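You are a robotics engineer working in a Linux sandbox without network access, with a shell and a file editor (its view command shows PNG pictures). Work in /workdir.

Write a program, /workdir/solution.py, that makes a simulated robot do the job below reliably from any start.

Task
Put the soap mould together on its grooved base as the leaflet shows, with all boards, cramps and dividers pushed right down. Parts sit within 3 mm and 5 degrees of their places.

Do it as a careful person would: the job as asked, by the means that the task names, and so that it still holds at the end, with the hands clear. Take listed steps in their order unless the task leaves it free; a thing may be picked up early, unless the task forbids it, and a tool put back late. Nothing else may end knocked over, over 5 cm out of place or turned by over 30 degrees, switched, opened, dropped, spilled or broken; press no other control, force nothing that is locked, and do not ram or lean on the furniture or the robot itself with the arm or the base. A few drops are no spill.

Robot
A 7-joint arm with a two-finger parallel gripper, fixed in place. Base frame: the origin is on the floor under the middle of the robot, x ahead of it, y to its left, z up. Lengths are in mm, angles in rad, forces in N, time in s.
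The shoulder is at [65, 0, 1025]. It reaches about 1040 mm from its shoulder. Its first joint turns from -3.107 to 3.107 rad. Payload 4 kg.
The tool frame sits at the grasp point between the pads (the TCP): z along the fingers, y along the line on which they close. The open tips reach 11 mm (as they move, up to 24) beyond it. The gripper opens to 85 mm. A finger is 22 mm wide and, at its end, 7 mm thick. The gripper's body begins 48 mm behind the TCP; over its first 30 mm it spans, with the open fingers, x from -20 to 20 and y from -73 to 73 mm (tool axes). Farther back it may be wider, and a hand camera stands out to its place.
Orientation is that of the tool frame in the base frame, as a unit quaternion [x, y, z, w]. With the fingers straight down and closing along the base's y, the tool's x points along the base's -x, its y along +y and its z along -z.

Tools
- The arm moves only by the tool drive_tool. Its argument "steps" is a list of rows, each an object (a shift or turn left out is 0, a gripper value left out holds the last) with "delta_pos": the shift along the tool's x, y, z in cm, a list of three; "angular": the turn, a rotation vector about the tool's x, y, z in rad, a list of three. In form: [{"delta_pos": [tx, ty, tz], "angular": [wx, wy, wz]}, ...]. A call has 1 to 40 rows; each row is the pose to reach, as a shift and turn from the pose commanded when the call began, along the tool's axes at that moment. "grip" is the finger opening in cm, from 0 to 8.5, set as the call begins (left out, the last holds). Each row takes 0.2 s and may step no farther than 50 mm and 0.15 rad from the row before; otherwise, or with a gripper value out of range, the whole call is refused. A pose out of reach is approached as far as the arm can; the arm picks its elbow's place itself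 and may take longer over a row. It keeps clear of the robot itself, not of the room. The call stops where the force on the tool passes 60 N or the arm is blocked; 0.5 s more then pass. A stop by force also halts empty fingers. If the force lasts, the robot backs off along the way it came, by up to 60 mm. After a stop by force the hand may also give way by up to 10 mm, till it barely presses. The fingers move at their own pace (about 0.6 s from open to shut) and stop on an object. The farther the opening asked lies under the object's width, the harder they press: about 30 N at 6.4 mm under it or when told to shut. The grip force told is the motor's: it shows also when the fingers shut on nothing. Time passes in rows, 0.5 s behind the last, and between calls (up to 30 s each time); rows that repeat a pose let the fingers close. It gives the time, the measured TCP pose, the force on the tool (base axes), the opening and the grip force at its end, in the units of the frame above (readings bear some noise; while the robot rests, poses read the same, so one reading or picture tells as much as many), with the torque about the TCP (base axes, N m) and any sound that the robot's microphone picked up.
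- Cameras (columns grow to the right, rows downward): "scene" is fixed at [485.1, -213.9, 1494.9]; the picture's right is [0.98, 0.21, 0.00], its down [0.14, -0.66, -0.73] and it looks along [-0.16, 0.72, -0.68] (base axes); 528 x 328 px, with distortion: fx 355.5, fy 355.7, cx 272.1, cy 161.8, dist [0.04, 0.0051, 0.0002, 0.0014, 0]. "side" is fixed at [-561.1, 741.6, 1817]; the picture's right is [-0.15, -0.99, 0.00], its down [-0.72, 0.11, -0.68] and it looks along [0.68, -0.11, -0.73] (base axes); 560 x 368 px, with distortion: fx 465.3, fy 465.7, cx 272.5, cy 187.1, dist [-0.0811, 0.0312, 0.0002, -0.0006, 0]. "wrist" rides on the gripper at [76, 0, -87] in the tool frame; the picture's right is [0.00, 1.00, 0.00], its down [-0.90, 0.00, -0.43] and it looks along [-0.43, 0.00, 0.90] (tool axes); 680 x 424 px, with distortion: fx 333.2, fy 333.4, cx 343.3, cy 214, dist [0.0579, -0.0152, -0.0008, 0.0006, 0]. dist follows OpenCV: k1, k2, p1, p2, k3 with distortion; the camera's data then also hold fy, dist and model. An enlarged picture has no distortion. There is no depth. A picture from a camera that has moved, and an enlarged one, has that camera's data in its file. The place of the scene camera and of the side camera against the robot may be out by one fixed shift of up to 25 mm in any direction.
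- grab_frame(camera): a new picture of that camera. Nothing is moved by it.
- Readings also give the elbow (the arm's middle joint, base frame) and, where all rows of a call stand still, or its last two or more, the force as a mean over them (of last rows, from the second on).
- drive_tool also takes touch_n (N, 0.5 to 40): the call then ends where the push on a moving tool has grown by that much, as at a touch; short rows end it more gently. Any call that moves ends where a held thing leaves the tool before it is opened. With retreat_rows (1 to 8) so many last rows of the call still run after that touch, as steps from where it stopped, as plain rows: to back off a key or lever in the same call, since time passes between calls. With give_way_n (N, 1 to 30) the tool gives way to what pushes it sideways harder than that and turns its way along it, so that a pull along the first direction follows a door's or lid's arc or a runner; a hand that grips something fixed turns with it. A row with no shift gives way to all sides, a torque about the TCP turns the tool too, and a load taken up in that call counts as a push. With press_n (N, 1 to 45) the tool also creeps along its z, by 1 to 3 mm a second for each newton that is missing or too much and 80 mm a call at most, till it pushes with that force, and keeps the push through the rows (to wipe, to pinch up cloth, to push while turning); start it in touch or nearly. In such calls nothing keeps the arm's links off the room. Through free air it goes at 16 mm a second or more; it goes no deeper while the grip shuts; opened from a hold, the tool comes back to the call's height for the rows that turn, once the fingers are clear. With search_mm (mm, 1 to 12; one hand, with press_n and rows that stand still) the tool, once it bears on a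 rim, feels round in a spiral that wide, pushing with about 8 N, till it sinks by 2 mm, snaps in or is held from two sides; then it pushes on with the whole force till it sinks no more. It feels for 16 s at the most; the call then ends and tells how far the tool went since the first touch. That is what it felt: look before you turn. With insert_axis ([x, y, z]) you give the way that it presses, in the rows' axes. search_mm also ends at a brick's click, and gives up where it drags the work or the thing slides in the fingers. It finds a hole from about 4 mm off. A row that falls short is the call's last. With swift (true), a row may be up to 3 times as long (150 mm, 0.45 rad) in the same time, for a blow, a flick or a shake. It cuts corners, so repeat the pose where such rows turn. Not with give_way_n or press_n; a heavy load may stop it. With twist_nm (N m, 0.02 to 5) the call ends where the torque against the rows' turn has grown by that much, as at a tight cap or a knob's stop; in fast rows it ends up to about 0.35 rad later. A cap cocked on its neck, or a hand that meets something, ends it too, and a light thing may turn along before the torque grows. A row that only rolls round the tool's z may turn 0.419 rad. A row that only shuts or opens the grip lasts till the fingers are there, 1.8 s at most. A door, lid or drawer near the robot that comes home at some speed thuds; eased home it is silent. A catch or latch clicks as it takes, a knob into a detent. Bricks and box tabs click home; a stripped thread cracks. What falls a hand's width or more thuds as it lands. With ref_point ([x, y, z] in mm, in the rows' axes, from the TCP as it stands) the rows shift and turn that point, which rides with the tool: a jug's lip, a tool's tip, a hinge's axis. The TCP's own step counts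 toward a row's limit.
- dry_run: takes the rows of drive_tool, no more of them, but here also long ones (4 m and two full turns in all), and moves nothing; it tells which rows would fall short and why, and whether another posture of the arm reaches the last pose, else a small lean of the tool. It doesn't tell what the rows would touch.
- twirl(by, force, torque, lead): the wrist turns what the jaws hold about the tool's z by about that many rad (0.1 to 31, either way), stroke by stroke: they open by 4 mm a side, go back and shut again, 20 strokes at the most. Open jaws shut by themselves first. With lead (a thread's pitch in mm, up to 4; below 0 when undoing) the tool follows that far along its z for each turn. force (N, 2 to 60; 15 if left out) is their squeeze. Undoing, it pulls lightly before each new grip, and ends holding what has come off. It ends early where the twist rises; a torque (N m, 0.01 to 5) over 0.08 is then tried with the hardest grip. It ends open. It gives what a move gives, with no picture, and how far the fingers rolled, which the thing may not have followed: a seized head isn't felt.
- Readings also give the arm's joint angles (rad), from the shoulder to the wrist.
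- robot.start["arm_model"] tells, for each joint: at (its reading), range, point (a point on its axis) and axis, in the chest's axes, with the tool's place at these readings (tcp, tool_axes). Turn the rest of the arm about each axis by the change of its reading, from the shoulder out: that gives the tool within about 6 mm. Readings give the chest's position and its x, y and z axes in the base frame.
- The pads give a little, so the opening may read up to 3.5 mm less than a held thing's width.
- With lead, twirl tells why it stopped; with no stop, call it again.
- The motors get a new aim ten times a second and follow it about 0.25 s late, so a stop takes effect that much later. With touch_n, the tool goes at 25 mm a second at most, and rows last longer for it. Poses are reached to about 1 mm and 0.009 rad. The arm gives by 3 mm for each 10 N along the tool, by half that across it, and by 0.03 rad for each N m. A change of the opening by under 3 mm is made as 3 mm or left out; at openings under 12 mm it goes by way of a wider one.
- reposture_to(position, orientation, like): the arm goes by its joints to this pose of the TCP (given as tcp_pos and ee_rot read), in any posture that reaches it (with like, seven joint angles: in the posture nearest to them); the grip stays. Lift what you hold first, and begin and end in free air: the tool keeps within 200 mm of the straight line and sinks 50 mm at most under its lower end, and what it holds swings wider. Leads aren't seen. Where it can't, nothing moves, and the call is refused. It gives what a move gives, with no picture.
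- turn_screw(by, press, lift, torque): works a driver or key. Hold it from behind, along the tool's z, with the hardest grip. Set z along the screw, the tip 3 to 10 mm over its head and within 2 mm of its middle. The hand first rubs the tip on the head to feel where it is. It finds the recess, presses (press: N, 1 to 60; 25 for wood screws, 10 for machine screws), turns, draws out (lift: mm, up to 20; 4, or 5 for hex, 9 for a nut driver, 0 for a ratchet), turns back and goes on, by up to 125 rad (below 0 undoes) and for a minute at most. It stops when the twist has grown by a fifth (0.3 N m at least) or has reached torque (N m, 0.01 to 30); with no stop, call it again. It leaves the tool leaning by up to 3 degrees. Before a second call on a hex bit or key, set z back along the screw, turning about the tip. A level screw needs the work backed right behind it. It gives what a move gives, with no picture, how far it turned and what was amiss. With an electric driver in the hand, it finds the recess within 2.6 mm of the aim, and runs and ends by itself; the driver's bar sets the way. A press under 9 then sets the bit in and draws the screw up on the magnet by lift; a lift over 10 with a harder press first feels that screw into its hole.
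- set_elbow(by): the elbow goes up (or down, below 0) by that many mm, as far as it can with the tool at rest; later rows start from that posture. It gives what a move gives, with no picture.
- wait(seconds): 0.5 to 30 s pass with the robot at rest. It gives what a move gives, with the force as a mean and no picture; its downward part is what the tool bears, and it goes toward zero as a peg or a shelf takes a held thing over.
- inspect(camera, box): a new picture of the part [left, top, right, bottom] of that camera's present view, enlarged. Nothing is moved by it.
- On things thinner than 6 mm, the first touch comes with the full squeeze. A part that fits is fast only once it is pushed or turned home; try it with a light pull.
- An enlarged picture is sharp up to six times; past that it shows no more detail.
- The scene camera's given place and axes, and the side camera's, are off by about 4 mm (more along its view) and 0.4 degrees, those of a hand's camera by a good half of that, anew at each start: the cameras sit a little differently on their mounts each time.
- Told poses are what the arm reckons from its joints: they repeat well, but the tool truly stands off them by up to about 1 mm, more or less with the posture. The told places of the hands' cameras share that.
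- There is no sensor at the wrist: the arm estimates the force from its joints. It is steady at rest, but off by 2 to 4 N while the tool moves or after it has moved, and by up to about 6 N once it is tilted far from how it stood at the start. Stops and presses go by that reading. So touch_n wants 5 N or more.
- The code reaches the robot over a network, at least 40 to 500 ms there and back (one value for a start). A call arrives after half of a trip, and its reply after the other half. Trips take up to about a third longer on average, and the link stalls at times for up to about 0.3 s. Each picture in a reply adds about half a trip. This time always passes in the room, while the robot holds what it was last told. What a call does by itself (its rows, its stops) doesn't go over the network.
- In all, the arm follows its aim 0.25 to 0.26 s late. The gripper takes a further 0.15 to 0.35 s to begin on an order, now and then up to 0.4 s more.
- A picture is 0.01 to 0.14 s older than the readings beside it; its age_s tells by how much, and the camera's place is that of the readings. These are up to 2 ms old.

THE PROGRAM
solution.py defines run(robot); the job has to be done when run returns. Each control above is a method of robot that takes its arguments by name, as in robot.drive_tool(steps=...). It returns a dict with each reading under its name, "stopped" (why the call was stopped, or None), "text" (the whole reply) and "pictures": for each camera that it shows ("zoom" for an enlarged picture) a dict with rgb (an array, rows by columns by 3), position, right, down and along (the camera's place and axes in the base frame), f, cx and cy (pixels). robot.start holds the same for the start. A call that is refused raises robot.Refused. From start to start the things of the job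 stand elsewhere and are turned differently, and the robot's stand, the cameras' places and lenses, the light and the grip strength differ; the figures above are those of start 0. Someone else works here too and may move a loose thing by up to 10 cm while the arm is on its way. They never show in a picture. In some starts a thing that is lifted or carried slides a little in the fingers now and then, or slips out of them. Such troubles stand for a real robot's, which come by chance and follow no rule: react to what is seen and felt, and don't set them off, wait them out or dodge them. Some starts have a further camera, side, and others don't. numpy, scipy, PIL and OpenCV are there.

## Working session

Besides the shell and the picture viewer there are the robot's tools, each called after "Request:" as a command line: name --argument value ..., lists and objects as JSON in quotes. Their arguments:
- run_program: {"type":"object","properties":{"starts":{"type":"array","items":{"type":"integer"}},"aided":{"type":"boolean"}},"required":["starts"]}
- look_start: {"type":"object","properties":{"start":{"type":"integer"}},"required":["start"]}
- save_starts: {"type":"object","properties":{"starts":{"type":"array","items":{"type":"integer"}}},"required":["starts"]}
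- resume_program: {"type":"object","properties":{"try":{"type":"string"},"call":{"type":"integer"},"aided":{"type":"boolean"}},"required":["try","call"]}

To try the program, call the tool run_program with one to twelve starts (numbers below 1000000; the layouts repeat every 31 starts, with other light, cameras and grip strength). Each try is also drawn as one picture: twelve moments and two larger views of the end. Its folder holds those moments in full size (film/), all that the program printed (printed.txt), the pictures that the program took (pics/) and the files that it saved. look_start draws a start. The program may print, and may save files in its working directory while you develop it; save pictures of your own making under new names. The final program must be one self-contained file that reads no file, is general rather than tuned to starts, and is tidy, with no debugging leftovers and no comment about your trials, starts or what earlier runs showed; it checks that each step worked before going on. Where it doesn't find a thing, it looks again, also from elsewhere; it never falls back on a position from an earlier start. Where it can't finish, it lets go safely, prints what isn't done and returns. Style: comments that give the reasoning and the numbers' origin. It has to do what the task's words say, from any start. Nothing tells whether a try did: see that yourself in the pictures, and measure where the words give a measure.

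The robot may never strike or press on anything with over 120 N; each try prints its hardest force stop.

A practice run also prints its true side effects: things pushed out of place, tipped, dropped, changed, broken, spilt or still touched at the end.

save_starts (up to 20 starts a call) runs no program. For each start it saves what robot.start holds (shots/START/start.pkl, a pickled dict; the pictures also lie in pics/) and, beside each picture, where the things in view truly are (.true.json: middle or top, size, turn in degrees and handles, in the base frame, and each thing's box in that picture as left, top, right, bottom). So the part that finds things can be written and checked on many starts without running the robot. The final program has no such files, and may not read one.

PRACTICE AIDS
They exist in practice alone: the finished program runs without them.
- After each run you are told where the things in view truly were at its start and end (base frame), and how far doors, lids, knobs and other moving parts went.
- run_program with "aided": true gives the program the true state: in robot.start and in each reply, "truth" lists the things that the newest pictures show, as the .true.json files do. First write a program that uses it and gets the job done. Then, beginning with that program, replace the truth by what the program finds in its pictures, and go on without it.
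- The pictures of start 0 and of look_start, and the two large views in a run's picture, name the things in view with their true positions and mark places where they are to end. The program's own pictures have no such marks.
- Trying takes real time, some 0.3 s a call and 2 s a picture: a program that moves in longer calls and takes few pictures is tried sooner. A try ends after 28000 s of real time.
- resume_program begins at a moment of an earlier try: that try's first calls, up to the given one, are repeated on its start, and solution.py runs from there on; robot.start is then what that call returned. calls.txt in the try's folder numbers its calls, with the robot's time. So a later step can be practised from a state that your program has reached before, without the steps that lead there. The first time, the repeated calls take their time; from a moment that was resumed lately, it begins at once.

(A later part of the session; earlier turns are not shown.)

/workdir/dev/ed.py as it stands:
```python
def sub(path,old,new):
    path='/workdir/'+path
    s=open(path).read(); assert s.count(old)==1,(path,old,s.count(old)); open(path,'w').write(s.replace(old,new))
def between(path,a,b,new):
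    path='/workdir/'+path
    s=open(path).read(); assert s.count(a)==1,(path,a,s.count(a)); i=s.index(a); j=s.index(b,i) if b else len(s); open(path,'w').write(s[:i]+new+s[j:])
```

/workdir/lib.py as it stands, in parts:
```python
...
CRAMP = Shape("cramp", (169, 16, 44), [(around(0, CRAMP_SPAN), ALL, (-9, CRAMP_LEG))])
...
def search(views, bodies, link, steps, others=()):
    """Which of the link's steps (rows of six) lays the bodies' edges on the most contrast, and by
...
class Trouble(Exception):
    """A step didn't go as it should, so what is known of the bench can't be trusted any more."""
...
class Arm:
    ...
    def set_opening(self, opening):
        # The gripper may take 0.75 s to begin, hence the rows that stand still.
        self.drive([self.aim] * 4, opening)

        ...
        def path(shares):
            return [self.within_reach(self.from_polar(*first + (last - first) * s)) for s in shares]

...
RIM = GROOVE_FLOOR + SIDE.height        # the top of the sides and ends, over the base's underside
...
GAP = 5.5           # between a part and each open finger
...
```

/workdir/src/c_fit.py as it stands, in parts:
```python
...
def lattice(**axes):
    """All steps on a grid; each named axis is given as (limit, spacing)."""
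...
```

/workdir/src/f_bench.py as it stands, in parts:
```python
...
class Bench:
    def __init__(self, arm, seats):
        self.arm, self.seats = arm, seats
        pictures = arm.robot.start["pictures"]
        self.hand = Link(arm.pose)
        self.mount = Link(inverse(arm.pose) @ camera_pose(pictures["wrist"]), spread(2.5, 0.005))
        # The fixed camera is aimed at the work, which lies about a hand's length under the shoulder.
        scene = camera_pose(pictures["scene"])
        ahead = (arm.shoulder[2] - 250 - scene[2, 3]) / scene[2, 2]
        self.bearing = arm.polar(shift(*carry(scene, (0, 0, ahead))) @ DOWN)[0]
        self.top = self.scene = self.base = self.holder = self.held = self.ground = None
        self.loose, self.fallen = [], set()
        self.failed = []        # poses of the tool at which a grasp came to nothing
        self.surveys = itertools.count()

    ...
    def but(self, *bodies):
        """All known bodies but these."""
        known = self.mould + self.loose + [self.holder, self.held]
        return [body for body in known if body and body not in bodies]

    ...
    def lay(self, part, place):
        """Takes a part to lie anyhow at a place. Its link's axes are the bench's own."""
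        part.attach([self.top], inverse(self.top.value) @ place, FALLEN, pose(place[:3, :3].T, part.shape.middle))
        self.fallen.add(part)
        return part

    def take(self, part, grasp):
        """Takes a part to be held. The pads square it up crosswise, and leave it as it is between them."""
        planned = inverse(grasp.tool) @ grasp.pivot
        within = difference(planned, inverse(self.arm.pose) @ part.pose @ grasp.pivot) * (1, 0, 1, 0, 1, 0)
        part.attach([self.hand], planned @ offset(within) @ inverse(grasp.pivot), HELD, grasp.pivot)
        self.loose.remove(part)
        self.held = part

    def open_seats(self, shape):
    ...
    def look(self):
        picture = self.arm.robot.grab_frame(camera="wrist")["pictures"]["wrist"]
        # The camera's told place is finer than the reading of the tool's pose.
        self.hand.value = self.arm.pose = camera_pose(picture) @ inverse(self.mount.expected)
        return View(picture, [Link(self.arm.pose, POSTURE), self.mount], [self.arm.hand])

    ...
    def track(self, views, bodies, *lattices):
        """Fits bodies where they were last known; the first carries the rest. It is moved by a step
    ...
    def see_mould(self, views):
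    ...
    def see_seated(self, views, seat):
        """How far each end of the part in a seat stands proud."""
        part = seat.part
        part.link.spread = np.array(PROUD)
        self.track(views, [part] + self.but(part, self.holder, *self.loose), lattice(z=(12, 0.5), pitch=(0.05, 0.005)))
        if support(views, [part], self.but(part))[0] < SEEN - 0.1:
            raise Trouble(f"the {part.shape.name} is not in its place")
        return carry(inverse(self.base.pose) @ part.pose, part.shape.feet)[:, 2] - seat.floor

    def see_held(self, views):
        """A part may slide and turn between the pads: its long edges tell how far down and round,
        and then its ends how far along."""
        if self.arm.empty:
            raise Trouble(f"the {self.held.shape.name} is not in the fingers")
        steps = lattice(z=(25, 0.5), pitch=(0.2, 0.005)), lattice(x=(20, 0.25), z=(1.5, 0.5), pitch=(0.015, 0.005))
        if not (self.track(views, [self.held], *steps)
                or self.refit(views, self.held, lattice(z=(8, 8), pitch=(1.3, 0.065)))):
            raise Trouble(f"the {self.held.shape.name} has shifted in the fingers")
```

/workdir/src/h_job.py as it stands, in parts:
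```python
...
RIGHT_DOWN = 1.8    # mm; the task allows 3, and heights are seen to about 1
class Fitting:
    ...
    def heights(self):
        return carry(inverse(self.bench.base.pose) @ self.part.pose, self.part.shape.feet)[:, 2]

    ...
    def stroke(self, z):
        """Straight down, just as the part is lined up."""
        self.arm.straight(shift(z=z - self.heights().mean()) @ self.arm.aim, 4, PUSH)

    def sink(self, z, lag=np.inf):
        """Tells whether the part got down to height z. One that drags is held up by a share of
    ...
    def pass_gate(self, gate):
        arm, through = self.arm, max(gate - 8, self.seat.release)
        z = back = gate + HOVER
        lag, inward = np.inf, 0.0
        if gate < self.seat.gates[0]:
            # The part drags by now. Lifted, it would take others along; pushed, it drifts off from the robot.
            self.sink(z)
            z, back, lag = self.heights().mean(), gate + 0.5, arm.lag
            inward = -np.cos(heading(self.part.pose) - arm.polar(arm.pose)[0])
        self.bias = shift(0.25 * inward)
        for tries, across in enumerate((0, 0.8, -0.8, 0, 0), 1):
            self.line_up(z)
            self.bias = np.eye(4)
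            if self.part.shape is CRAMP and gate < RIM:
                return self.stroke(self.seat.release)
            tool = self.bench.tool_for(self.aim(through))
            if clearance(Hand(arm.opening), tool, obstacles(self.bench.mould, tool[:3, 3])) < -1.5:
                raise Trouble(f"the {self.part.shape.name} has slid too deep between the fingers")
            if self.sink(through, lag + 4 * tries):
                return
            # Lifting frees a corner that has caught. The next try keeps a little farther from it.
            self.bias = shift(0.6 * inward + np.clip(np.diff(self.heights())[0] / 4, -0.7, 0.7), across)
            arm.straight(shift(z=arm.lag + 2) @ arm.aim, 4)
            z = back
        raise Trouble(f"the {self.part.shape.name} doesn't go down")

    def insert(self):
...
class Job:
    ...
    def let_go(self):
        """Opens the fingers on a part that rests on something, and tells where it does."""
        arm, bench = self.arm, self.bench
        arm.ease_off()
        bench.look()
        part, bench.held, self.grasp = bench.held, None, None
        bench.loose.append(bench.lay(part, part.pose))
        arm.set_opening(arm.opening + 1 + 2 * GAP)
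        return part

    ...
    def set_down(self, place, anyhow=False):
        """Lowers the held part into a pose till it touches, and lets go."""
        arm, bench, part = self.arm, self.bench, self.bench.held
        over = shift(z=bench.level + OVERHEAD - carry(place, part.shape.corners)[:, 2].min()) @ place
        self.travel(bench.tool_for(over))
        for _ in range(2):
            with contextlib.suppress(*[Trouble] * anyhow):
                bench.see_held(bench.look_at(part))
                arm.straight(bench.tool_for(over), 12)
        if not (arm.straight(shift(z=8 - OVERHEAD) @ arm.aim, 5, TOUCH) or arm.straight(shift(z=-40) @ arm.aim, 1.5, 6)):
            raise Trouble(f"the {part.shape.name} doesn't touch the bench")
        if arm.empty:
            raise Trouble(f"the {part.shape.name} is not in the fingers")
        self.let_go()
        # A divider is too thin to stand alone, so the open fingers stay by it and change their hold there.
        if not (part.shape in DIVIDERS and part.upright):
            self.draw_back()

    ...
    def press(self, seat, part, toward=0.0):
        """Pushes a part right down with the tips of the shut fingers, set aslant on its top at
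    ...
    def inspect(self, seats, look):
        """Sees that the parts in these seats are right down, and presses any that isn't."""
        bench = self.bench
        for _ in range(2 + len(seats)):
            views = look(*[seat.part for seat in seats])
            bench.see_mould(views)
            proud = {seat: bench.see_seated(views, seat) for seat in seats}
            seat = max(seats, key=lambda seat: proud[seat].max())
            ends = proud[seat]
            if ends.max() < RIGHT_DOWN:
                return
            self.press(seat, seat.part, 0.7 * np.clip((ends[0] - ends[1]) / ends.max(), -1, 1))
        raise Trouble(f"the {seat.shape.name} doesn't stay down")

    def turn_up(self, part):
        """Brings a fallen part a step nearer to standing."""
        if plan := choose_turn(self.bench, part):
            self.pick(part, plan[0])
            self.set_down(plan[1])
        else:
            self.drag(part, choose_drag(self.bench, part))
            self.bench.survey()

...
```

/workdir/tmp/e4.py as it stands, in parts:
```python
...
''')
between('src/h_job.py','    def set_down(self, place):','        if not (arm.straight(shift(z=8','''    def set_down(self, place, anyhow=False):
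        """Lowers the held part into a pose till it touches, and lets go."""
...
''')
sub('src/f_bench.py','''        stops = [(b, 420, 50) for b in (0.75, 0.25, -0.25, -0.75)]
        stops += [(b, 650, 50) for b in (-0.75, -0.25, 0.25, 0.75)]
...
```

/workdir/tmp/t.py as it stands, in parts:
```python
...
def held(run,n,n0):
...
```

```bash
cd /workdir && cat dev/ed.py devbuild.sh build.sh lg.sh; cat dev/harness.py; cat dev/move.py
```

```text
def sub(path,old,new):
    path='/workdir/'+path
    s=open(path).read(); assert s.count(old)==1,(path,old,s.count(old)); open(path,'w').write(s.replace(old,new))
def between(path,a,b,new):
    path='/workdir/'+path
    s=open(path).read(); assert s.count(a)==1,(path,a,s.count(a)); i=s.index(a); j=s.index(b,i) if b else len(s); open(path,'w').write(s[:i]+new+s[j:])
#!/bin/bash
cd /workdir; ./build.sh && cat lib.py dev/harness.py > solution.py
#!/bin/bash
# concatenates src/*.py into $1 (default lib.py)
cd /workdir
out=${1:-lib.py}
cat src/[0-9a-z]_*.py > $out
python3 - "$out" <<'PY'
import sys
p=sys.argv[1]; s=open(p).read().rstrip()+"\n"; open(p,'w').write(s); compile(s,p,'exec')
PY
#!/bin/bash
# lg.sh run from to [all]: compact log
if [ -z "$4" ]; then f='track.*True'; else f='^$'; fi
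awk -v a=$2 -v b=$3 '$1>=a && $1<=b' /workdir/runs/$1/log.txt | grep -v "$f" | sed -E 's/ M \[[^]]*\]//; s/\.00//g; s/: the force on the tool changed.*//; s/ +/ /g; s/-0([] |])/0\1/g' | cut -c1-${W:-150}


# ======== dev harness (not part of the final program) ========
import pickle as _pk, traceback as _tb, time as _time
_LOG=open('log.txt','w'); _REC=[]; _ST={'t':0.0,'n':0}; _FITS=[]
def _log(*a):
    print('%4d %6.1f'%(_ST['n'],_ST['t']),*a,file=_LOG,flush=True)
def _f(v): 
    v=np.asarray(v,float)
    if v.shape==(6,): return '[%.2f %.2f %.2f|%.0f %.0f %.0f]'%(*v[:3],*v[3:]*1000)
    return '['+' '.join('%.1f'%x for x in v)+']'
class _Robot:
    def __init__(s,r):
        s._r=r; s.start=dict(r.start); s.Refused=r.Refused
        if 'arm_model' not in s.start or 'scene' not in s.start.get('pictures',{}):
            _ST['resumed']=True; s.start.update(r.wait(seconds=0.5)); s.start.setdefault('arm_model',{'point':[[60,0,0],[60,0,0]]})
            s.start['pictures']={c:s.grab_frame(camera=c)['pictures'][c] for c in ('scene','wrist')}
    def __getattr__(s,name):
        fn=getattr(s._r,name)
        def call(**kw):
            r=fn(**kw); _ST['n']+=1; _ST['t']=r.get('time_s',_ST['t'])
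            _REC.append((name,kw,{k:(v if k!='pictures' else {c:{a:b for a,b in p.items() if a!='rgb'} for c,p in v.items()}) for k,v in r.items()}))
            if r.get('truth'): _ST['truth']=r['truth']
            if 'tcp_pos' in r:
                extra=[l for l in r['text'].split('\n') if l and l.split(':')[0] not in r and not l.startswith('joints allow')]+[str(r[k]) for k in r if 'sound' in k or 'heard' in k]
                st=kw.get('steps'); d=_f(np.r_[np.array(st[-1]['delta_pos'])*10,st[-1]['angular']])+'x%d'%len(st) if st else ''
                _log('   ',name[:5],d,{k:round(v,1) if isinstance(v,float) else v for k,v in kw.items() if k not in('steps','insert_axis')} or '','F',_f(r['ft_force']),'M',r['moment'],'w',r['grip_width'],(r['stopped'] or '')[:60],*[e[:150] for e in extra if e!=r['stopped']])
            return r
        return call
def _wrap(cls,name,after=None,before=None):
    fn=getattr(cls,name)
    def w(self,*a,**k):
        if before: before(self,*a,**k)
        out=fn(self,*a,**k)
        if after: after(self,out,*a,**k)
        return out
    setattr(cls,name,w)
_init=Trouble.__init__
def _ti(self,*a): _log('TROUBLE',*a); _ST.setdefault('troubles',[]).append('%d:%s'%(_ST['n'],a[0].replace('the arm stopped (stopped in ','').replace('the ','')[:40])); _init(self,*a)
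Trouble.__init__=_ti
def _tracked(b,out,view,bodies,*a,**k):
    s=' '.join('%.2f/%.0f'%support([v],bodies,b.but(*bodies)) for v in view); l=bodies[0].link
    _log('  track',bodies[0].shape.name,'held' if bodies[0] is b.held else '',out,s,_f(difference(_ST['before'],l.value)),'' if bodies[0] is b.held else 'top'+_f(difference(b.top.expected,b.top.value)))
    for i,v in enumerate(view): _FITS.append((_ST['n']-len(view)+1+i,v.pose,[(x.shape.name,x.pose) for x in b.but()]))
_wrap(Bench,'track',_tracked,lambda b,view,bodies,*a,**k:_ST.update(before=bodies[0].link.value))
_NAMES={'grooved mould base':BASE,'long mould side':SIDE,'short mould end':END,'dark wooden cramp':CRAMP,'long white divider':LONG,'short white divider':SHORT}
def _miss(body):
    c=carry(body.pose,(0,0,body.shape.height/2))
    d=[np.array(t['centre'])-c for t in _ST.get('truth',[]) if _NAMES.get(t['name']) is body.shape]
    return min(d,key=np.linalg.norm) if d else None
def _held(b,out,*a):
    x,y=_miss(b.held),_miss(b.base)
    if x is not None and y is not None:
        e=(x-y)@b.held.pose[:3,:3]; _log('  track truth-est',_f(e),'BAD' if abs(e).max()>1.6 else 'True')
_wrap(Bench,'see_held',_held)
def _surveyed(b,out,*a,**k):
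    _log('SURVEY level %.1f'%b.level,'mount',_f(difference(b.mount.expected,b.mount.value)),[(x.shape.name,x.pose[:3,3].round().tolist(),round(np.degrees(heading(x.pose)))) for x in b.but(b.held,*b.seated)],'seated',len(b.seated))
_wrap(Bench,'survey',_surveyed)
_wrap(Job,'pick',before=lambda j,part,g:_log('PICK',part.shape.name,_f(part.pose[:3,3]),'x',g.x,'pitch %.2f'%g.pitch,'depth',g.depth,'roll %.2f'%g.at_pick(j.arm,part.pose)[2]))
def _seats(j): return ' '.join(_f(difference(j.bench.base.pose@s.place,s.part.pose)) for st in j.steps for s in st if s.part)
_wrap(Job,'put',None,lambda j,seat,*a:_log('PUT',seat.shape.name,_f(seat.place[:3,3])))
def _proud(b,out,views,seat):
    x,y=_miss(seat.part),_miss(b.base)
    _log(' proud',seat.shape.name,_f(out),'%.2f'%support(views,[seat.part],b.but(seat.part))[0],'truth-est %.1f'%(x-y)[2] if x is not None and y is not None else '')
    if out.max()>RIGHT_DOWN: _ST.setdefault('troubles',[]).append('%d:proud %s'%(_ST['n'],seat.shape.name[-7:]))
_wrap(Bench,'see_seated',_proud)
def _where(j,z):
    m=carry(inverse(j.aim(z))@j.part.pose,j.part.shape.feet)-j.part.shape.feet
    return 'x %.1f y %.1f %.1f z %.1f %.1f'%(m[0,0],*m[:,1],*m[:,2])
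_wrap(Fitting,'line_up',lambda j,out,z:_log(' lined %.0f'%z,_where(j,z)))
def _sunk(j,out,z,*a):
    _log(' sunk %.0f'%z,_where(j,z),'F',_f(j.arm.force@j.part.pose[:3,:3]),'lag %.1f'%j.arm.lag,'' if out else 'MISS')
    if not out: _ST.setdefault('troubles',[]).append('%d:%s@%.0f'%(_ST['n'],j.part.shape.name[-7:],z))
_wrap(Fitting,'sink',_sunk)
_wrap(Bench,'place_scene_camera',lambda b,out:_log('SCENE',_f(difference(b.scene.links[1].expected,b.scene.links[1].value))))
_wrap(Job,'succeeds',lambda j,out,*a:out or _log('CAUGHT',type(j.trouble).__name__,j.trouble) or (isinstance(j.trouble,Trouble) or _ST.setdefault('troubles',[]).append('%d:REFUSED %s'%(_ST['n'],str(j.trouble)[:60]))))
_wrap(Job,'set_down',None,lambda j,place,**k:_log('SETDOWN',_f(place[:3,3]),'up',_f(place[2,:3]),'polar',_f(j.arm.polar(j.bench.tool_for(place)).tolist()+[0])) or _ST.setdefault('troubles',[]).append('%d:down%d'%(_ST['n'],abs(place[2,:3]).argmax())))
_wrap(Job,'let_go',lambda j,part:_log(' let go, up',np.round(part.pose[2,:3],3),'low %.1f'%(part.corners[:,2].min()-j.bench.level)))
_wrap(Bench,'examine',lambda b,out,part:_log('EXAMINE',part.shape.name,out,_f(part.corners.mean(0)),'up',np.round(part.pose[2,:3],2),'miss',_miss(part)))
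_wrap(Job,'drag',None,lambda j,part,way:_log('DRAG',_f(part.corners.mean(0)),_f(way)) or _ST.setdefault('troubles',[]).append('%d:drag'%_ST['n']))
_wrap(Job,'__init__',lambda j,*a:_ST.update(job=j))
_run=run
def run(robot):
    t=_time.time()
    try: _run(_Robot(robot))
    except Exception: print(_tb.format_exc()[-160:]); _log(_tb.format_exc())
    finally:
        _pk.dump((robot.start,_REC,_FITS),open('rec.pkl','wb'))
        print('real %.0f s'%(_time.time()-t),_ST.get('troubles',''))
_wrap(Bench,'place_scene_camera',lambda b,out:_pk.dump((b.ground.bare,b.ground.corner,[x.corners for x in b.but()],b.arm.shoulder),open('ground.pkl','wb')))
def _dump(b):
    if b.scene: _pk.dump(dict(mount=b.mount.value,top=b.top.value,base=b.base.pose,holder=b.holder and b.holder.pose,seats=[(s.place,s.part and s.part.pose) for s in b.seats],bare=np.packbits(b.ground.bare),corner=b.ground.corner,shoulder=b.arm.shoulder,scene=b.scene.pose),open('state_%d.pkl'%_ST['n'],'wb'))
_wrap(Bench,'survey',None,_dump)
_STATE=None
def _restore(j,*a):
    if not(_STATE and _ST.get('resumed')): return
    import base64; s=_pk.loads(base64.b64decode(_STATE)); b=j.bench; j.arm.shoulder=s['shoulder']
    b.mount.value=s['mount']; b.top=Link(s['top'],spread(.7,.002)); b.base=b.stand(BASE,s['base']); b.holder=None if s['holder'] is None else b.stand(HOLDER,s['holder'])
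    for seat,(place,p) in zip(b.seats,s['seats']):
        seat.place=place
        if p is not None: b.settle(seat,Body(seat.shape,[Link(p)]))
    g=b.ground=Ground.__new__(Ground); g.corner=s['corner']; g.bare=np.unpackbits(s['bare'])[:161*161].reshape(161,161)>0
    b.scene=View(j.arm.robot.start['pictures']['scene'],[b.top,Link(inverse(b.top.value)@s['scene'],spread(15,.007))],j.arm.limbs)
_wrap(Job,'__init__',_restore)

# ---- practice only: falsifies what is believed, as if a thing had been moved
_rng=np.random.default_rng(); _K={'put':int(_rng.integers(0,9)),'pick':int(_rng.integers(0,10))}
def _way(): a=_rng.uniform(0,6.28); return _rng.choice([8,14,25,50,90])*np.array([np.cos(a),np.sin(a),0])
def _mput(j,seat):
    _K['put']-=1
    if _K['put']==-1:
        w=_way(); l=j.bench.base.link; l.expect(l.value@shift(*w),l.spread); _log('MOVED base',_f(w)); _ST.setdefault('troubles',[]).append('%d:MOVED base %s %s'%(_ST['n'],_f(w[:2]),seat.shape.name))
def _mpick(j,part,g):
    _K['pick']-=1
    if _K['pick']==-1:
        w=_way()
        for p in ([x for x in j.bench.loose if x.shape in DIVIDERS]+[j.bench.holder] if part.shape in DIVIDERS else [part]):
            p.link.expect(shift(*w)@p.link.value,p.link.spread)
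        _log('MOVED',part.shape.name,_f(w)); _ST.setdefault('troubles',[]).append('%d:MOVED %s %s'%(_ST['n'],part.shape.name,_f((w@part.pose[:3,:3])[:2])))
_wrap(Job,'put',None,_mput); _wrap(Job,'pick',None,_mpick)
```

```bash
cd /workdir && cat > dev/widths.py <<'EOF'
import glob,re,sys,collections
res=collections.defaultdict(list)
for f in sorted(glob.glob('runs/0[34]*/log.txt')):
    cur=None; w0=None
    for l in open(f):
        m=re.search(r'PICK (.*?) \[.*depth ([\d.]+)',l)
        if m: cur=(m.group(1),float(m.group(2))); w0=None; continue
        if cur and "'grip': 0.0" in l and w0 is None:
            w0=float(re.search(r' w ([\d.-]+)',l).group(1)); ws=[w0]; res[cur].append((ws,f.split('/')[1],l.split()[0])); continue
        if cur and w0 is not None:
            if "'grip'" in l or 'TROUBLE' in l: cur=None; continue
            m=re.search(r' w ([\d.-]+)',l)
            if m: ws.append(float(m.group(1)))
for k,v in sorted(res.items()):
    import numpy as np
    first=np.array([x[0][0] for x in v]); med=np.median(first)
    print(k,len(v),'first: min %.1f med %.1f max %.1f'%(first.min(),med,first.max()))
    for ws,r,c in v:
        w=[x for x in ws if x>1.5]
        if not w: continue
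        if abs(ws[0]-med)>3 or max(w)-min(w)>3: print('    ',r,c,ws[:8],min(w),max(w))
EOF
python3 dev/widths.py | cut -c1-150 | head -120
```

```text
('cramp', 12.0) 1 first: min 15.9 med 15.9 max 15.9
('cramp', 13.0) 13 first: min 20.0 med 20.0 max 20.1
('cramp', 13.000000000000004) 16 first: min 19.9 med 20.0 max 20.1
('cramp', 15.0) 161 first: min 15.8 med 16.0 max 16.1
('cramp', 17.0) 25 first: min 15.8 med 16.0 max 16.1
('cramp', 22.0) 1 first: min 20.0 med 20.0 max 20.0
('cramp', 22.000000000000004) 1 first: min 20.0 med 20.0 max 20.0
('long divider', 3.7) 4 first: min 67.3 med 69.9 max 69.9
('long divider', 5.0) 5 first: min 69.9 med 70.0 max 70.1
('long divider', 10.000000000000004) 1 first: min 70.5 med 70.5 max 70.5
('long divider', 28.0) 60 first: min 3.8 med 4.0 max 4.2
('long side', 11.000000000000004) 15 first: min 61.9 med 61.9 max 63.3
     039_start37 114 [61.9, 11.0] 11.0 61.9
     042_start121 189 [62.1, 11.3] 11.3 62.1
('long side', 11.00000000000001) 9 first: min 0.0 med 0.0 max 62.1
     038_start17 336 [62.0, 62.0, 62.0, 62.0, 62.0, 62.0, 62.0] 62.0 62.0
     038_start24 76 [62.0, 62.0, 62.0, 62.0, 62.0, 62.0, 62.0] 62.0 62.0
     038_start25 74 [62.1, 62.1, 62.1, 62.1, 62.1, 62.1, 62.1] 62.1 62.1
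     039_start39 144 [61.9, 61.9, 61.9, 61.9, 61.9, 61.9, 61.9] 61.9 61.9
('long side', 12.0) 2 first: min 14.0 med 14.0 max 14.0
('long side', 17.0) 3 first: min 13.9 med 13.9 max 14.0
('long side', 20.00000000000001) 2 first: min 62.0 med 62.0 max 62.1
('long side', 28.0) 16 first: min 13.9 med 14.0 max 14.1
('long side', 30.0) 184 first: min 13.9 med 14.0 max 14.1
('short divider', 3.7) 8 first: min 0.0 med 70.0 max 70.0
     036_start6 757 [70.0, 18.9] 18.9 70.0
('short divider', 5.0) 4 first: min 0.0 med 18.1 max 69.7
     037_start15 787 [69.7, 69.7, 69.7, 69.7, 69.7, 69.9] 69.7 69.9
     042_start123 413 [36.3, 13.6] 13.6 36.3
('short divider', 10.000000000000012) 1 first: min 0.0 med 0.0 max 0.0
('short divider', 25.0) 130 first: min 3.8 med 4.0 max 4.2
('short divider', 28.0) 8 first: min 3.8 med 4.0 max 4.1
('short end', 11.000000000000004) 6 first: min 54.7 med 55.0 max 55.3
('short end', 11.00000000000001) 74 first: min 54.8 med 54.8 max 55.6
     037_start10 773 [54.8, 36.8] 36.8 54.8
     037_start10 1183 [54.8, 44.3] 44.3 54.8
     037_start10 2120 [55.2, 25.6] 25.6 55.2
     037_start10 2497 [54.8, 42.4] 42.4 54.8
('short end', 20.00000000000001) 12 first: min 54.8 med 54.8 max 54.8
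     037_start10 297 [54.8, 43.3] 43.3 54.8
('short end', 28.0) 158 first: min 13.9 med 14.0 max 14.1
```

```bash
cd /workdir && cp -r src bak/src_042 && cat > tmp/e.py <<'EOF'
import sys; sys.path.insert(0,'/workdir/dev')
from ed import *
F='src/f_bench.py'; H='src/h_job.py'
sub(F,'''        self.loose, self.fallen = [], set()
''','''        self.loose, self.fallen = [], set()
        self.span = 0.0         # the held part's width between the pads
''')
sub(F,'''        self.loose.remove(part)
        self.held = part
''','''        self.loose.remove(part)
        self.held, self.span = part, grasp.width
''')
sub(F,'''        if self.arm.empty:
            raise Trouble(f"the {self.held.shape.name} is not in the fingers")
        steps =''','''        self.feel_held()
        steps =''')
sub(F,'''    def see_held(self, views):
''','''    def feel_held(self):
        """The opening reads up to 3.5 mm under a held part's width. Any other means that the part
        is lost, has flipped over, or is clamped together with something else."""
        if self.arm.empty or abs(self.arm.opening - self.span) > 5:
            raise Trouble(f"the {self.held.shape.name} is not in the fingers as it should be")

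    def see_held(self, views):
''')
sub(F,'''        self.track(views, [part] + self.but(part, self.holder, *self.loose), lattice(z=(12, 0.5), pitch=(0.05, 0.005)))
''','''        steps = lattice(z=(12, 0.5), pitch=(15 / part.shape.length, 1 / part.shape.length))
        self.track(views, [part] + self.but(part, self.holder, *self.loose), steps)
''')
sub(H,'''        if arm.empty:
            raise Trouble(f"the {part.shape.name} is not in the fingers")
        self.let_go()
''','''        bench.feel_held()
        self.let_go()
''')
sub(H,'''        arm.set_opening(arm.opening + 1 + 2 * GAP)
''','''        arm.set_opening(max(arm.opening, bench.span) + 1 + 2 * GAP)
''')
sub(H,'''            # The part drags by now. Lifted, it would take others along; pushed, it drifts off from the robot.
            self.sink(z)
''','''            # The part drags by now. Lifted, it would take others along; pushed, it drifts off from the robot.
            if self.heights().mean() > z:
                self.sink(z)
''')
sub(H,'''            if self.part.shape is CRAMP and gate < RIM:
                return self.stroke(self.seat.release)
''','''            if self.part.shape is CRAMP and gate < RIM:
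                # It gets one try at the notches, as lifting it would pull the sides out of their grooves.
                return self.stroke(self.seat.release)
''')
between(H,'''        for _ in range(2 + len(seats)):
''','''    def turn_up(''','''        for presses in itertools.count():
            views = look(*[seat.part for seat in seats])
            bench.see_mould(views)
            proud = {seat: bench.see_seated(views, seat) for seat in seats}
            seat = max(seats, key=lambda seat: proud[seat].max())
            ends = proud[seat]
            if ends.max() < RIGHT_DOWN:
                return
            if presses == 2 + len(seats):
                break
            self.press(seat, seat.part, 0.7 * np.clip((ends[0] - ends[1]) / ends.max(), -1, 1))
        if ends.max() > 5:      # the shallowest joint is 7 mm deep: the part rests beside it and has to be taken again
            bench.loose.append(bench.lay(seat.part, seat.part.pose))
            seat.part = None
        raise Trouble(f"the {seat.shape.name} doesn't stay down")

''')
EOF
python3 tmp/e.py && ./devbuild.sh && cat src/c_fit.py
```

```text
# ---------------------------------------------------------------------------------------------
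# Measuring: the shapes' edges are fitted to the edges in the pictures
# ---------------------------------------------------------------------------------------------

class Link:
    """An uncertain pose: its estimate, what is expected of it and the expected error per axis."""

    def __init__(self, expected, spread=()):
        self.expect(expected, spread)

    def expect(self, expected, spread):
        self.value, self.expected = expected, expected
        self.spread = np.array(spread, float)


def spread(mm, rad):
    return (mm,) * 3 + (rad,) * 3


def chained(links):
    """The pose in the base frame behind each link of a chain."""
    return list(itertools.accumulate((link.value for link in links), np.matmul))


def clearance(shape, place, points):
    """How far the nearest of the points is from a shape at that place; below 0 if it is inside."""
    points = carry(inverse(place), points).T.copy()
    outside = np.maximum(shape.boxes[:, 0, :, None] - points, points - shape.boxes[:, 1, :, None])
    return outside.max(1).min(initial=99)


class Body:
    """A shape at the end of a chain of links, one of which is its own."""

    def __init__(self, shape, links):
        self.shape, self.links, self.link = shape, links, links[-1]

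    def attach(self, links, place, error, pivot=np.eye(4)):
        """Hangs the body on another chain. Its own link then moves it in the axes of the pivot."""
        self.link = Link(place @ pivot, error)
        self.links = links + [self.link, Link(inverse(pivot))]

    @property
    def pose(self):
        return chained(self.links)[-1]

    @property
    def corners(self):
        return carry(self.pose, self.shape.corners)

    @property
    def upright(self):
        return self.pose[2, 2] > np.cos(0.4)

    def hides(self, points, eye):
        """For each point, whether this body stands between it and the eye."""
        back = inverse(self.pose)
        points, eye = carry(back, points), carry(back, eye)
        enter, leave = 0.0, 1.0
        for axis in range(3):
            # Boxes are taken a hair smaller, so that an edge isn't hidden by its own faces.
            low, high = (self.shape.boxes[:, :, axis] + (0.03, -0.03)).T[:, :, None] - points[:, axis]
            ray = eye[axis] - points[:, axis] + 1e-9
            low, high = low / ray, high / ray
            enter = np.maximum(enter, np.minimum(low, high))
            leave = np.minimum(leave, np.maximum(low, high))
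        return (enter < leave).any(0)

    def overlaps(self, other):
        """Whether the line along this body's upper half runs into the other."""
        line = np.outer(np.linspace(-0.45, 0.45, 30), (self.shape.length, 0, 0))
        line[:, 2] = 0.8 * self.shape.height
        return clearance(other.shape, other.pose, carry(self.pose, line)) < 1.5


def camera_pose(picture):
    axes = np.column_stack([picture[name] for name in ("right", "down", "along")])
    return pose(Rotation.from_matrix(axes).as_matrix(), picture["position"])


class View:
    """A picture without its distortion, and the chain of links that leads to its camera."""

    def __init__(self, picture, links, screens=()):
        self.picture, self.links = picture, links
        self.f, self.middle = picture["f"], np.array([picture["cx"], picture["cy"]])
        self.image = np.asarray(picture["rgb"], np.float32)
        self.size = np.array(self.image.shape[1::-1])
        self.valid = np.ones(self.image.shape[:2], bool)
        if "dist" in picture:
            plain = np.array([[self.f, 0, self.middle[0]], [0, self.f, self.middle[1]], [0, 0, 1]])
            lens = plain.copy()
            lens[1, 1] = picture["fy"]
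            u, v = cv2.initUndistortRectifyMap(lens, np.array(picture["dist"], float), None, plain,
                                               tuple(self.size.tolist()), cv2.CV_32FC1)
            self.image = cv2.remap(self.image, u, v, cv2.INTER_CUBIC, borderMode=cv2.BORDER_REPLICATE)
            self.valid = (u >= 0) & (v >= 0) & (u <= self.size[0] - 1) & (v <= self.size[1] - 1)
        coarse = np.moveaxis(np.mgrid[2:self.size[0]:4, 2:self.size[1]:4], 0, -1)
        eye = self.pose[:3, 3]
        far, behind = eye + 3000 * self.rays(coarse.reshape(-1, 2)), np.zeros(coarse.shape[:2], np.float32)
        for screen in screens:
            behind[screen.hides(far, eye).reshape(behind.shape)] = 1
        self.valid &= cv2.resize(behind.T, tuple(self.size.tolist())) < 0.5
        self.valid = cv2.erode(self.valid.astype(np.uint8), np.ones((9, 9)), borderValue=0) > 0

    @property
    def pose(self):
        return chained(self.links)[-1]

    def project(self, points):
        """The pixels of points in the base frame, and their depths."""
        local = carry(inverse(self.pose), points)
        depth = np.maximum(local[..., 2], 1.0)
        return self.f * local[..., :2] / depth[..., None] + self.middle, depth

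    def rays(self, pixels):
        flat = (pixels - self.middle) / self.f
        return np.concatenate([flat, np.ones_like(flat[..., :1])], -1) @ self.pose[:3, :3].T

    def onto_level(self, pixels, z):
        """Where the pixels' rays meet the level plane at height z."""
        eye, rays = self.pose[:3, 3], self.rays(pixels)
        return eye + rays * (z - eye[2]) / np.minimum(rays[..., 2:], -1e-3)

    def cells(self, points):
        """The rows and columns of points; those outside fall on the picture's invalid rim."""
        pixels = np.clip(np.rint(self.project(points)[0]), 0, self.size - 1).astype(int)
        return pixels[..., 1], pixels[..., 0]

    def frames(self, points):
        return (abs(self.project(points)[0] / self.size - 0.5) < 0.5).all(-1)

    def without(self, bodies):
        """The same view with the edges of these bodies masked."""
        known, mask = Probes(self, bodies, (), 1), self.valid.astype(np.uint8)
        pieces = known.pixels[:, None] + known.span[:, None] * [[-0.7], [0.7]]
        cv2.polylines(mask, np.rint(pieces).astype(np.int32), False, 0, 3)
        masked = copy.copy(self)
        masked.valid = mask > 0
        return masked

    def sees(self, points, bodies=()):
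        """For each point, whether it is in the picture and hidden by neither hand nor bodies."""
        seen = self.valid[self.cells(points)]
        for body in bodies:
            seen[seen] = ~body.hides(points[seen], self.pose[:3, 3])
        return seen

    def colours(self, pixels):
        grid = pixels.reshape(len(pixels), -1, 2).astype(np.float32)
        out = cv2.remap(self.image, grid, None, cv2.INTER_LINEAR, borderMode=cv2.BORDER_REPLICATE)
        return out.reshape(pixels.shape[:-1] + (3,))

    def redness(self):
        """About -0.08 on the green bench, 0 on the white dividers and over 0.15 on all wood."""
        red, green, _ = cv2.split(cv2.GaussianBlur(self.image, (0, 0), 0.8))
        return (red - green) / (red + green + 8)

    def segments(self):
        """Straight lines in brightness and in hue (dark wood differs from the bench only in hue)."""
        planes = 16 * np.sqrt(self.image[..., 0].clip(0)), 100 + 400 * self.redness
        found = [cv2.createLineSegmentDetector().detect(plane.clip(0, 255).astype(np.uint8))[0]
                 for plane in planes]
        return np.concatenate([np.zeros((0, 2, 2))]
                              + [lines.reshape(-1, 2, 2) for lines in found if lines is not None])

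    def slopes(self):
        """How clearly an edge runs near each pixel (0 to 1), with its normal's angle doubled."""
        image = np.log(cv2.GaussianBlur(self.image, (0, 0), 0.7).clip(0) + 20)
        slope = cv2.Sobel(image, -1, 1, 0) / 8 + 1j * cv2.Sobel(image, -1, 0, 1) / 8
        doubled = ndimage.gaussian_filter((slope ** 2).sum(2), 1.3)
        return doubled / (abs(doubled) + 0.04 ** 2)


class Probes:
    """Short pieces of the bodies' visible edges in one view, each with the contrast across it."""

    PIECE = 12          # px; averaging along a piece brings out faint wood-on-wood edges in the grain
    SCATTER = 0.3       # px; the error of one piece
    ROUNDING = 0.15     # mm; that of a whole edge, since the real ones are rounded by half a millimetre

    def __init__(self, view, bodies, others, reach):
        self.view, self.bodies = view, bodies
        self._lay_out(list(bodies) + list(others))
        if len(self.owner):
            self._read_contrast(reach)

    def _lay_out(self, hiders):
        view = self.view
        edges = np.concatenate([body.shape.edges for body in self.bodies])
        placed = np.concatenate([carry(body.pose, body.shape.edges) for body in self.bodies])
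        owner = np.repeat(np.arange(len(self.bodies)), [len(b.shape.edges) for b in self.bodies])
        ends = view.project(placed)[0]
        count = np.linalg.norm(ends[:, 1] - ends[:, 0], axis=1) / self.PIECE
        count = np.clip(np.ceil(count), 1, 80).astype(int)
        edge = np.repeat(np.arange(len(edges)), count)
        index = np.arange(len(edge)) - np.repeat(np.cumsum(count) - count, count)

        def along(lines, part):
            share = ((index + part) / count[edge])[:, None]
            return lines[edge, 0] + (lines[edge, 1] - lines[edge, 0]) * share

        first, last = along(placed, 0.15), along(placed, 0.85)
        span = view.project(last)[0] - view.project(first)[0]
        length = np.linalg.norm(span, axis=1)
        keep = length > 2
        keep[keep] = view.sees(first[keep], hiders)
        keep[keep] = view.sees(last[keep], hiders)
        self.points, self.edge, self.owner = along(edges, 0.5)[keep], edge[keep], owner[edge[keep]]
        self.pixels, depth = view.project(along(placed, 0.5)[keep])
        self.span, self.px_per_mm = span[keep], view.f / depth
        self.normal = self.span[:, ::-1] * [1, -1] / length[keep, None]
        # Shading shifts a whole edge alike, so a long edge doesn't count for all of its pieces.
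        pieces = np.bincount(self.edge, minlength=1)[self.edge]
        self.weight = np.minimum(length[keep] / 7, 1) / (1 + pieces / 8)
        # Two edges under 2.5 px apart blur into one, which then tells little about either.
        a, b = cKDTree(self.pixels).query_pairs(self.PIECE, output_type="ndarray").T
        gap = self.pixels[a] - self.pixels[b]
        merged = ((self.edge[a] != self.edge[b])
                  & (abs((self.normal[a] * self.normal[b]).sum(1)) > 0.95)
                  & (abs((gap * self.normal[a]).sum(1)) < 2.5)
                  & (np.linalg.norm(gap, axis=1) < 1 + 0.5 * (length[keep][a] + length[keep][b])))
        self.weight[np.r_[a[merged], b[merged]]] *= 0.25
        self.certainty = 1 / (self.SCATTER ** 2 / self.weight + pieces * (self.ROUNDING * self.px_per_mm) ** 2)

    def _read_contrast(self, reach):
        self.radius = int(np.clip(reach * np.median(self.px_per_mm), 3, 110)) + 6
        across = np.arange(-self.radius, self.radius + 1.0)
        grid = (self.pixels[:, None, None] + self.normal[:, None, None] * across[:, None, None]
                + self.span[:, None, None] * np.linspace(-0.5, 0.5, 7)[:, None])
        profile = self.view.colours(grid).mean(2)
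        slope = np.linalg.norm(ndimage.gaussian_filter1d(profile, 0.8, 1, order=1), axis=2)
        # Broad slopes are soft shadows and grain. What is left is rated against the brightness
        # nearby, so that an edge in the arm's shadow counts like one in the light.
        sharp = slope - ndimage.grey_opening(slope, size=(1, 11))
        level = ndimage.uniform_filter1d(np.linalg.norm(profile, axis=2), 7, 1)
        ratio = (sharp / (1.5 + 0.02 * level)) ** 1.5
        self.contrast = ratio / (1 + ratio)
        left, mid, right = slope[:, :-2], slope[:, 1:-1], slope[:, 2:]
        peaks = np.where((mid > left) & (mid >= right), self.contrast[:, 1:-1], 0)
        places = across[1:-1] + np.clip((right - left) / (4 * mid - 2 * (left + right) + 1e-6), -1, 1)
        best = np.argsort(-peaks, axis=1)[:, :6]
        self.peak_at = np.take_along_axis(places, best, 1)
        self.peak_contrast = np.take_along_axis(peaks, best, 1)

    def follow(self):
        """Each piece as things now stand: its place, how far it has moved across itself in the
        picture (px), and how that changes as it moves in the base frame."""
        poses = np.array([body.pose for body in self.bodies])[self.owner]
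        places = np.einsum("nij,nj->ni", poses[:, :3, :3], self.points) + poses[:, :3, 3]
        pixels, depth = self.view.project(places)
        moved = ((pixels - self.pixels) * self.normal).sum(1)
        inward = -((pixels - self.view.middle) * self.normal).sum(1)
        gain = np.c_[self.view.f * self.normal, inward] / depth[:, None]
        return places, moved, gain @ self.view.pose[:3, :3].T

    def jacobian(self, links):
        places, _, gain = self.follow()
        out = np.zeros((len(places), len(links), 6))
        chains = [(body.links, self.owner == i, 1) for i, body in enumerate(self.bodies)]
        for chain, rows, sign in chains + [(self.view.links, self.owner >= 0, -1)]:
            for link, at in zip(chain, chained(chain)):
                if link in links:
                    lever = np.cross(places[rows] - at[:3, 3], gain[rows])
                    out[rows, links.index(link)] += sign * np.c_[gain[rows] @ at[:3, :3],
                                                                 lever @ at[:3, :3]]
        return out.reshape(len(places), -1)

    def match(self, mm):
        """For each piece, the way to the likeliest edge within about that many mm, and its trust."""
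        misses = self.peak_at - self.follow()[1][:, None]
        width = np.maximum(mm * self.px_per_mm, 0.8)[:, None]
        trust = self.peak_contrast * np.exp(-0.5 * (misses / width) ** 2)
        best = np.arange(len(misses)), trust.argmax(1)
        return misses[best], trust[best]


def probe(views, bodies, others, reach):
    sets = (Probes(view, bodies, others, reach) for view in views)
    return [probes for probes in sets if len(probes.owner)]


def fit(views, bodies, links, others=(), reach=1.5):
    """Adjusts the links so that the bodies' edges meet those in the views, from up to about
    `reach` mm off. `others` only hide."""
    prior = np.concatenate([link.spread for link in links]) ** -2.0
    for widths in (np.geomspace(reach, 0.4, 5), (0.4, 0.3, 0.2, 0.2)):
        sets = probe(views, bodies, others, 2.5 * widths[0])
        jacobians = [probes.jacobian(links) for probes in sets]
        for width in widths:
            normal = np.diag(prior)
            pull = prior * np.concatenate([difference(link.value, link.expected) for link in links])
            for probes, jacobian in zip(sets, jacobians):
                miss, trust = probes.match(width)
                weighted = jacobian.T * (trust * probes.certainty)
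                normal += weighted @ jacobian
                pull += weighted @ miss
            for link, step in zip(links, np.linalg.solve(normal, pull).reshape(-1, 6)):
                link.value = link.value @ offset(step)


def search(views, bodies, link, steps, others=()):
    """Which of the link's steps (rows of six) lays the bodies' edges on the most contrast, and by
    how many edge pieces' worth it beats staying. This gets past the neighbouring edges on which
    a fit from farther off would catch."""
    size = max(body.shape.length for body in bodies) / 2
    reach = abs(steps[:, :3]).max() * 1.4 + abs(steps[:, 3:]).max() * size
    score = -1e-3 * np.linalg.norm(steps * spread(1, size), axis=1)     # the shortest in a tie
    for probes in probe(views, bodies, others, reach):
        contrast = np.pad(probes.contrast * probes.weight[:, None], ((0, 0), (1, 1)))
        for gain, row in zip(probes.jacobian([link]), contrast):
            score += row.take((steps @ gain + probes.radius + 1.5).astype(int), mode="clip")
            score -= row[probes.radius + 1]
    return steps[score.argmax()], score.max()


def lattice(**axes):
    """All steps on a grid; each named axis is given as (limit, spacing)."""
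    ranges = []
    for name in ("x", "y", "z", "roll", "pitch", "yaw"):
        limit, spacing = axes.get(name, (0, 1))
        count = int(round(limit / spacing))
        ranges.append(np.arange(-count, count + 1) * spacing)
    return np.stack(np.meshgrid(*ranges), -1).reshape(-1, 6)


def support(views, bodies, others=(), mm=0.4):
    """How well the bodies' visible edges show in the views (0 to 1), and how many pieces are visible."""
    found = total = 0.0
    for probes in probe(views, bodies, others, 2 * mm):
        found += (probes.match(mm)[1] * probes.weight).sum()
        total += probes.weight.sum()
    return found / max(total, 1.0), total
```

```bash
cd /workdir && cat src/d_find.py
```

```text
# ---------------------------------------------------------------------------------------------
# Finding: a part's top face is a level rectangle of known size, height and colour
# ---------------------------------------------------------------------------------------------

def rectangles(views, length, width, z):
    """Middles (x + iy) and directions of the rectangles at height z that have one of the views'
    straight lines on a long edge."""
    middles, directions = [np.zeros(0, complex)], [np.zeros(0, complex)]
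    for view in views:
        for first, last in view.onto_level(view.segments, z) @ [1, 1j, 0]:
            size = abs(last - first)
            if max(25 + 0.1 * length, 0.6 * width) < size < 1.1 * length:
                along = (last - first) / size
                slack = abs(length - size) / 2 + 2
                places = np.arange(-slack, slack, 2.5) + np.array([[0.5j], [-0.5j]]) * width
                middles.append((first + last) / 2 + along * places.ravel())
                directions.append(np.full(places.size, along))
    return np.concatenate(middles), np.concatenate(directions)


def at_level(flat, z):
    return np.stack([flat.real, flat.imag, np.full(flat.shape, z)], -1)


def coloured(views, points, white):
    """For each row of points, the share that shows wood, or a divider's white."""
    hits = seen = 0.0
    for view in views:
        cells = view.cells(points)
        if white:
            bench = np.median(view.image[::8, ::8, 2])
            fitting = (abs(view.redness[cells]) < 0.11) & (view.image[cells][..., 2] > 1.7 * bench)
        else:
            fitting = view.redness[cells] > 0.07
        hits, seen = hits + (fitting & view.valid[cells]), seen + view.valid[cells]
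    return ((hits + 0.04) / (seen + 0.1)).mean(-1)


def outlined(views, points, along, facing=lambda eye: True):
    """For each row of points, how well edges run through them in the directions `along`."""
    hits = seen = 0.0
    for view in views:
        cells, eye = view.cells(points), view.pose[:3, 3]
        sight = np.cross(points - eye, along) @ view.pose[:3, :2] @ [1, -1j] + 1e-9     # an edge's normal
        counts = view.valid[cells] & facing(eye)
        hits = hits + np.maximum((view.slopes[cells] * sight / sight.conj()).real, 0) * counts
        seen = seen + counts
    return ((hits + 0.03) / (seen + 0.1)).mean(-1)


def top_faces(views, length, width, z, white=False, count=5):
    """The likeliest places of such a face: (score, pose of its middle), the best first."""
    middles, along = (column[:, None] for column in rectangles(views, length, width, z))
    stations = np.linspace(-0.47, 0.47, 14) * length
    inside = middles + along * (stations + 0.2j * width * (-1) ** np.arange(14))
    score = coloured(views, at_level(inside, z), white)
    middles, along, score = (column[score > 0.55] for column in (middles, along, score))
    for sign in (-1, 1):
        edge = middles + along * (stations + 0.5j * sign * width)
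        end = middles + along * (0.5 * sign * length + 1j * width * np.linspace(-0.3, 0.3, 5))
        score = score * outlined(views, at_level(edge, z), at_level(along, 0))
        score = score * (0.2 + 0.8 * outlined(views, at_level(end, z), at_level(1j * along, 0)))
    found = []
    while len(found) < count and score.max(initial=0) > 0.05:
        best = score.argmax()
        middle, direction = middles[best, 0], along[best, 0]
        found.append((score[best], shift(middle.real, middle.imag, z) @ turn(z=np.angle(direction))))
        apart = (middles[:, 0] - middle) / direction
        score[(abs(apart.real) < length / 3) & (abs(apart.imag) < 3 + width / 3)] = 0
    return found


def face_grooves(views, body):
    """Turns a board that is grooved on one face the right way round: seen from above, the
    grooves are dark gaps in its bright top."""
    shape, link = body.shape, body.link
    gaps = [(x, 4.5, shape.height) for x in (-END_X, END_X)] if shape is SIDE else [(0, 3.5, shape.height)]
    darker = 0.0
    for view, gap in itertools.product(views, gaps):
        pair = carry(body.pose, [gap, np.multiply(gap, (1, -1, 1))])
        if view.sees(pair).all():
            darker += np.diff(view.colours(view.project(pair)[0])[:, 0])[0]
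    if darker < 0:
        link.value, link.expected = link.value @ HALF_TURN, link.expected @ HALF_TURN
    return abs(darker)


# ---------------------------------------------------------------------------------------------
# Finding a fallen part: by its face if it lies flat, else by one of its edges, placed by two views
# ---------------------------------------------------------------------------------------------

def new_lines(view, white):
    """The view's straight lines that aren't masked and have a part's colour on a side."""
    lines = view.segments[np.linalg.norm(np.diff(view.segments, axis=1)[:, 0], axis=1) > 18]
    run = np.diff(lines, axis=1)
    aside = 1.5 * run[..., ::-1] * (1, -1) / np.linalg.norm(run, axis=2, keepdims=True)
    pixels = lines[:, :1] + run * np.linspace(0.1, 0.9, 6)[:, None]
    shares = [coloured([view], view.pose[:3, 3] + 400 * view.rays(pixels + way), white) for way in (aside, -aside)]
    return lines[np.maximum(*shares) > 0.6]


def lines_in_space(views, level, over_bench, white, count=70):
    """The likeliest straight edges near the bench, each as its two ends."""
    rays, found = [view.rays(new_lines(view, white)) for view in views], [np.zeros((0, 2, 3))]
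    for (view, own), (other, theirs) in itertools.permutations(zip(views, rays), 2):
        eye, normals = view.pose[:3, 3], np.cross(theirs[:, 0], theirs[:, 1])
        depths = normals @ (other.pose[:3, 3] - eye) / (own @ normals.T + 1e-9)
        ends = eye + own[:, None] * depths.transpose(0, 2, 1)[..., None]
        # The edge's middle has to lie between the ends of the other view's line, too.
        middles = ends.mean(2) - other.pose[:3, 3]
        between = (np.cross(middles, theirs[:, 0]) * np.cross(middles, theirs[:, 1])).sum(2) < 0
        found.append(ends[between & (abs(ends[..., 2] - level - 165) < 170).all(2)])
    ends = np.concatenate(found)
    ends = ends[(np.linalg.norm(ends[:, 1] - ends[:, 0], axis=1) > 28) & over_bench(ends.mean(1))]
    run = np.diff(ends, axis=1)
    score = outlined(views, ends[:, :1] + run * np.linspace(0.05, 0.95, 8)[:, None], run)
    score *= np.linalg.norm(run[:, 0], axis=1) ** 0.2
    best = []
    while len(best) < count and score.max(initial=0) > 0:
        best.append(ends[score.argmax()])
        first, last = best[-1]
        off = np.linalg.norm(np.cross(ends - first, last - first), axis=2) / np.linalg.norm(last - first)
        score[off.max(1) < 3] = 0
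    return best


def likeness(views, shape, places):
    """How much the views look like the shape in each of the places."""
    def placed(points):
        return np.einsum("nij,mj->nmi", places[:, :3, :3], points)

    points, along, outward, inside = shape.landmarks
    views = [view for view in views if view.frames(places[:, :3, 3]).mean() > 0.3]

    def facing(eye):
        local = np.einsum("nij,ni->nj", places[:, :3, :3], eye - places[:, :3, 3])
        return ((local[:, None] - points) * outward).max(2) > 0

    if not views:
        return np.zeros(len(places))
    return (outlined(views, placed(points) + places[:, None, :3, 3], placed(along), facing)
            * coloured(views, placed(inside) + places[:, None, :3, 3], shape in DIVIDERS))


def flat_places(views, shape, level):
    """Poses of a part that lies flat on the bench. With the height known, one view is enough."""
    core = shape.core
    toppled = shift(0, core.height / 2 - shape.height, -shape.width / 2) @ turn(x=-np.pi / 2)
    for _, face in top_faces(views, core.length, core.height, level + shape.width, shape in DIVIDERS):
        yield from (face @ toppled, face @ HALF_TURN @ toppled)


def leaning_places(views, shape, level, over_bench):
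    """Poses of a part that may lie in any way, the likeliest first: it is turned about each edge
    that is seen, and then slid along it."""
    corner = shift(0, -shape.width / 2, -shape.height)
    crosswise = turn(y=np.pi / 2) @ shift(shape.length / 2, -shape.width / 2, -shape.height / 2)
    edges, rated = [(corner, shape.length), (crosswise, shape.height)], []
    if shape is CRAMP:
        edges.append((corner @ shift(z=shape.core.height), CRAMP_SPAN))
    rolls = np.array([way @ turn(x=angle) for way in (np.eye(4), HALF_TURN) for angle in np.arange(0, 6.28, 0.05)])
    for first, last in lines_in_space(views, level, over_bench, shape in DIVIDERS):
        size = np.linalg.norm(last - first)
        line = pose(Rotation.align_vectors(last - first, (1, 0, 0))[0].as_matrix(), (first + last) / 2)
        for edge, length in edges:
            turned = line @ rolls
            turned = turned[((turned @ edge)[:, 2] @ np.c_[shape.corners, np.ones(8)].T).min(1) > level - 6]
            if not 0.2 * length < size < length + 15 or not len(turned):
                continue
            slides = np.array([shift(x) for x in lattice(x=(abs(length - size) / 2 + 3, 2.5))[:, 0]])
            for best in turned[np.argsort(-likeness(views, shape, turned @ edge))[:3]]:
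                scores = likeness(views, shape, best @ slides @ edge)
                rated.append((scores.max(), best @ slides[scores.argmax()] @ edge))
    return [place for _, place in sorted(rated, key=lambda entry: -entry[0])]


class Ground:
    """A map, in cells of 10 mm round the base, of where the bench is bare but for the known bodies."""

    def __init__(self, views, level, bodies):
        self.corner = bodies[0].pose[:2, 3] - 800
        points = at_level((np.moveaxis(np.mgrid[:161, :161], 0, -1) * 10 + self.corner) @ [1, 1j], level)
        colours = np.array([np.log(cv2.blur(view.image, (5, 5)).clip(0) + 10)[view.cells(points)] for view in views])
        seen = np.array([view.sees(points, bodies) for view in views])
        colours -= np.median(colours[seen & (colours[..., 0] < colours[..., 1] + 0.05)], axis=0)
        plain = (np.ptp(colours, axis=-1) < 0.25) & (abs(colours.mean(-1) + 0.1) < 0.6)
        bare = ((plain & seen).sum(0) >= 0.6 * seen.sum(0)) & np.any([view.sees(points) for view in views], 0)
        # Scuffs don't count, nor do the deep shadows between parts.
        bare, self.bare = ndimage.grey_closing(ndimage.median_filter(bare, 5), 7), np.ones_like(bare)
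        self.bare = bare | ndimage.binary_fill_holes(bare) & (self.room(bodies)(points) < 45)

    def cells(self, points):
        return np.moveaxis(points[..., :2] - self.corner, -1, 0) / 10

    def room(self, bodies):
        """A function that tells how far points are from these bodies and from all unknown things."""
        free = self.bare.copy()
        for body in bodies:
            hull = cv2.convexHull(np.rint(self.cells(body.corners)[::-1].T).astype(np.int32))
            free &= cv2.fillConvexPoly(np.zeros(free.shape, np.uint8), hull, 1) == 0
        room = 10 * ndimage.distance_transform_edt(free)
        return lambda points: ndimage.map_coordinates(room, self.cells(points), order=1)
```

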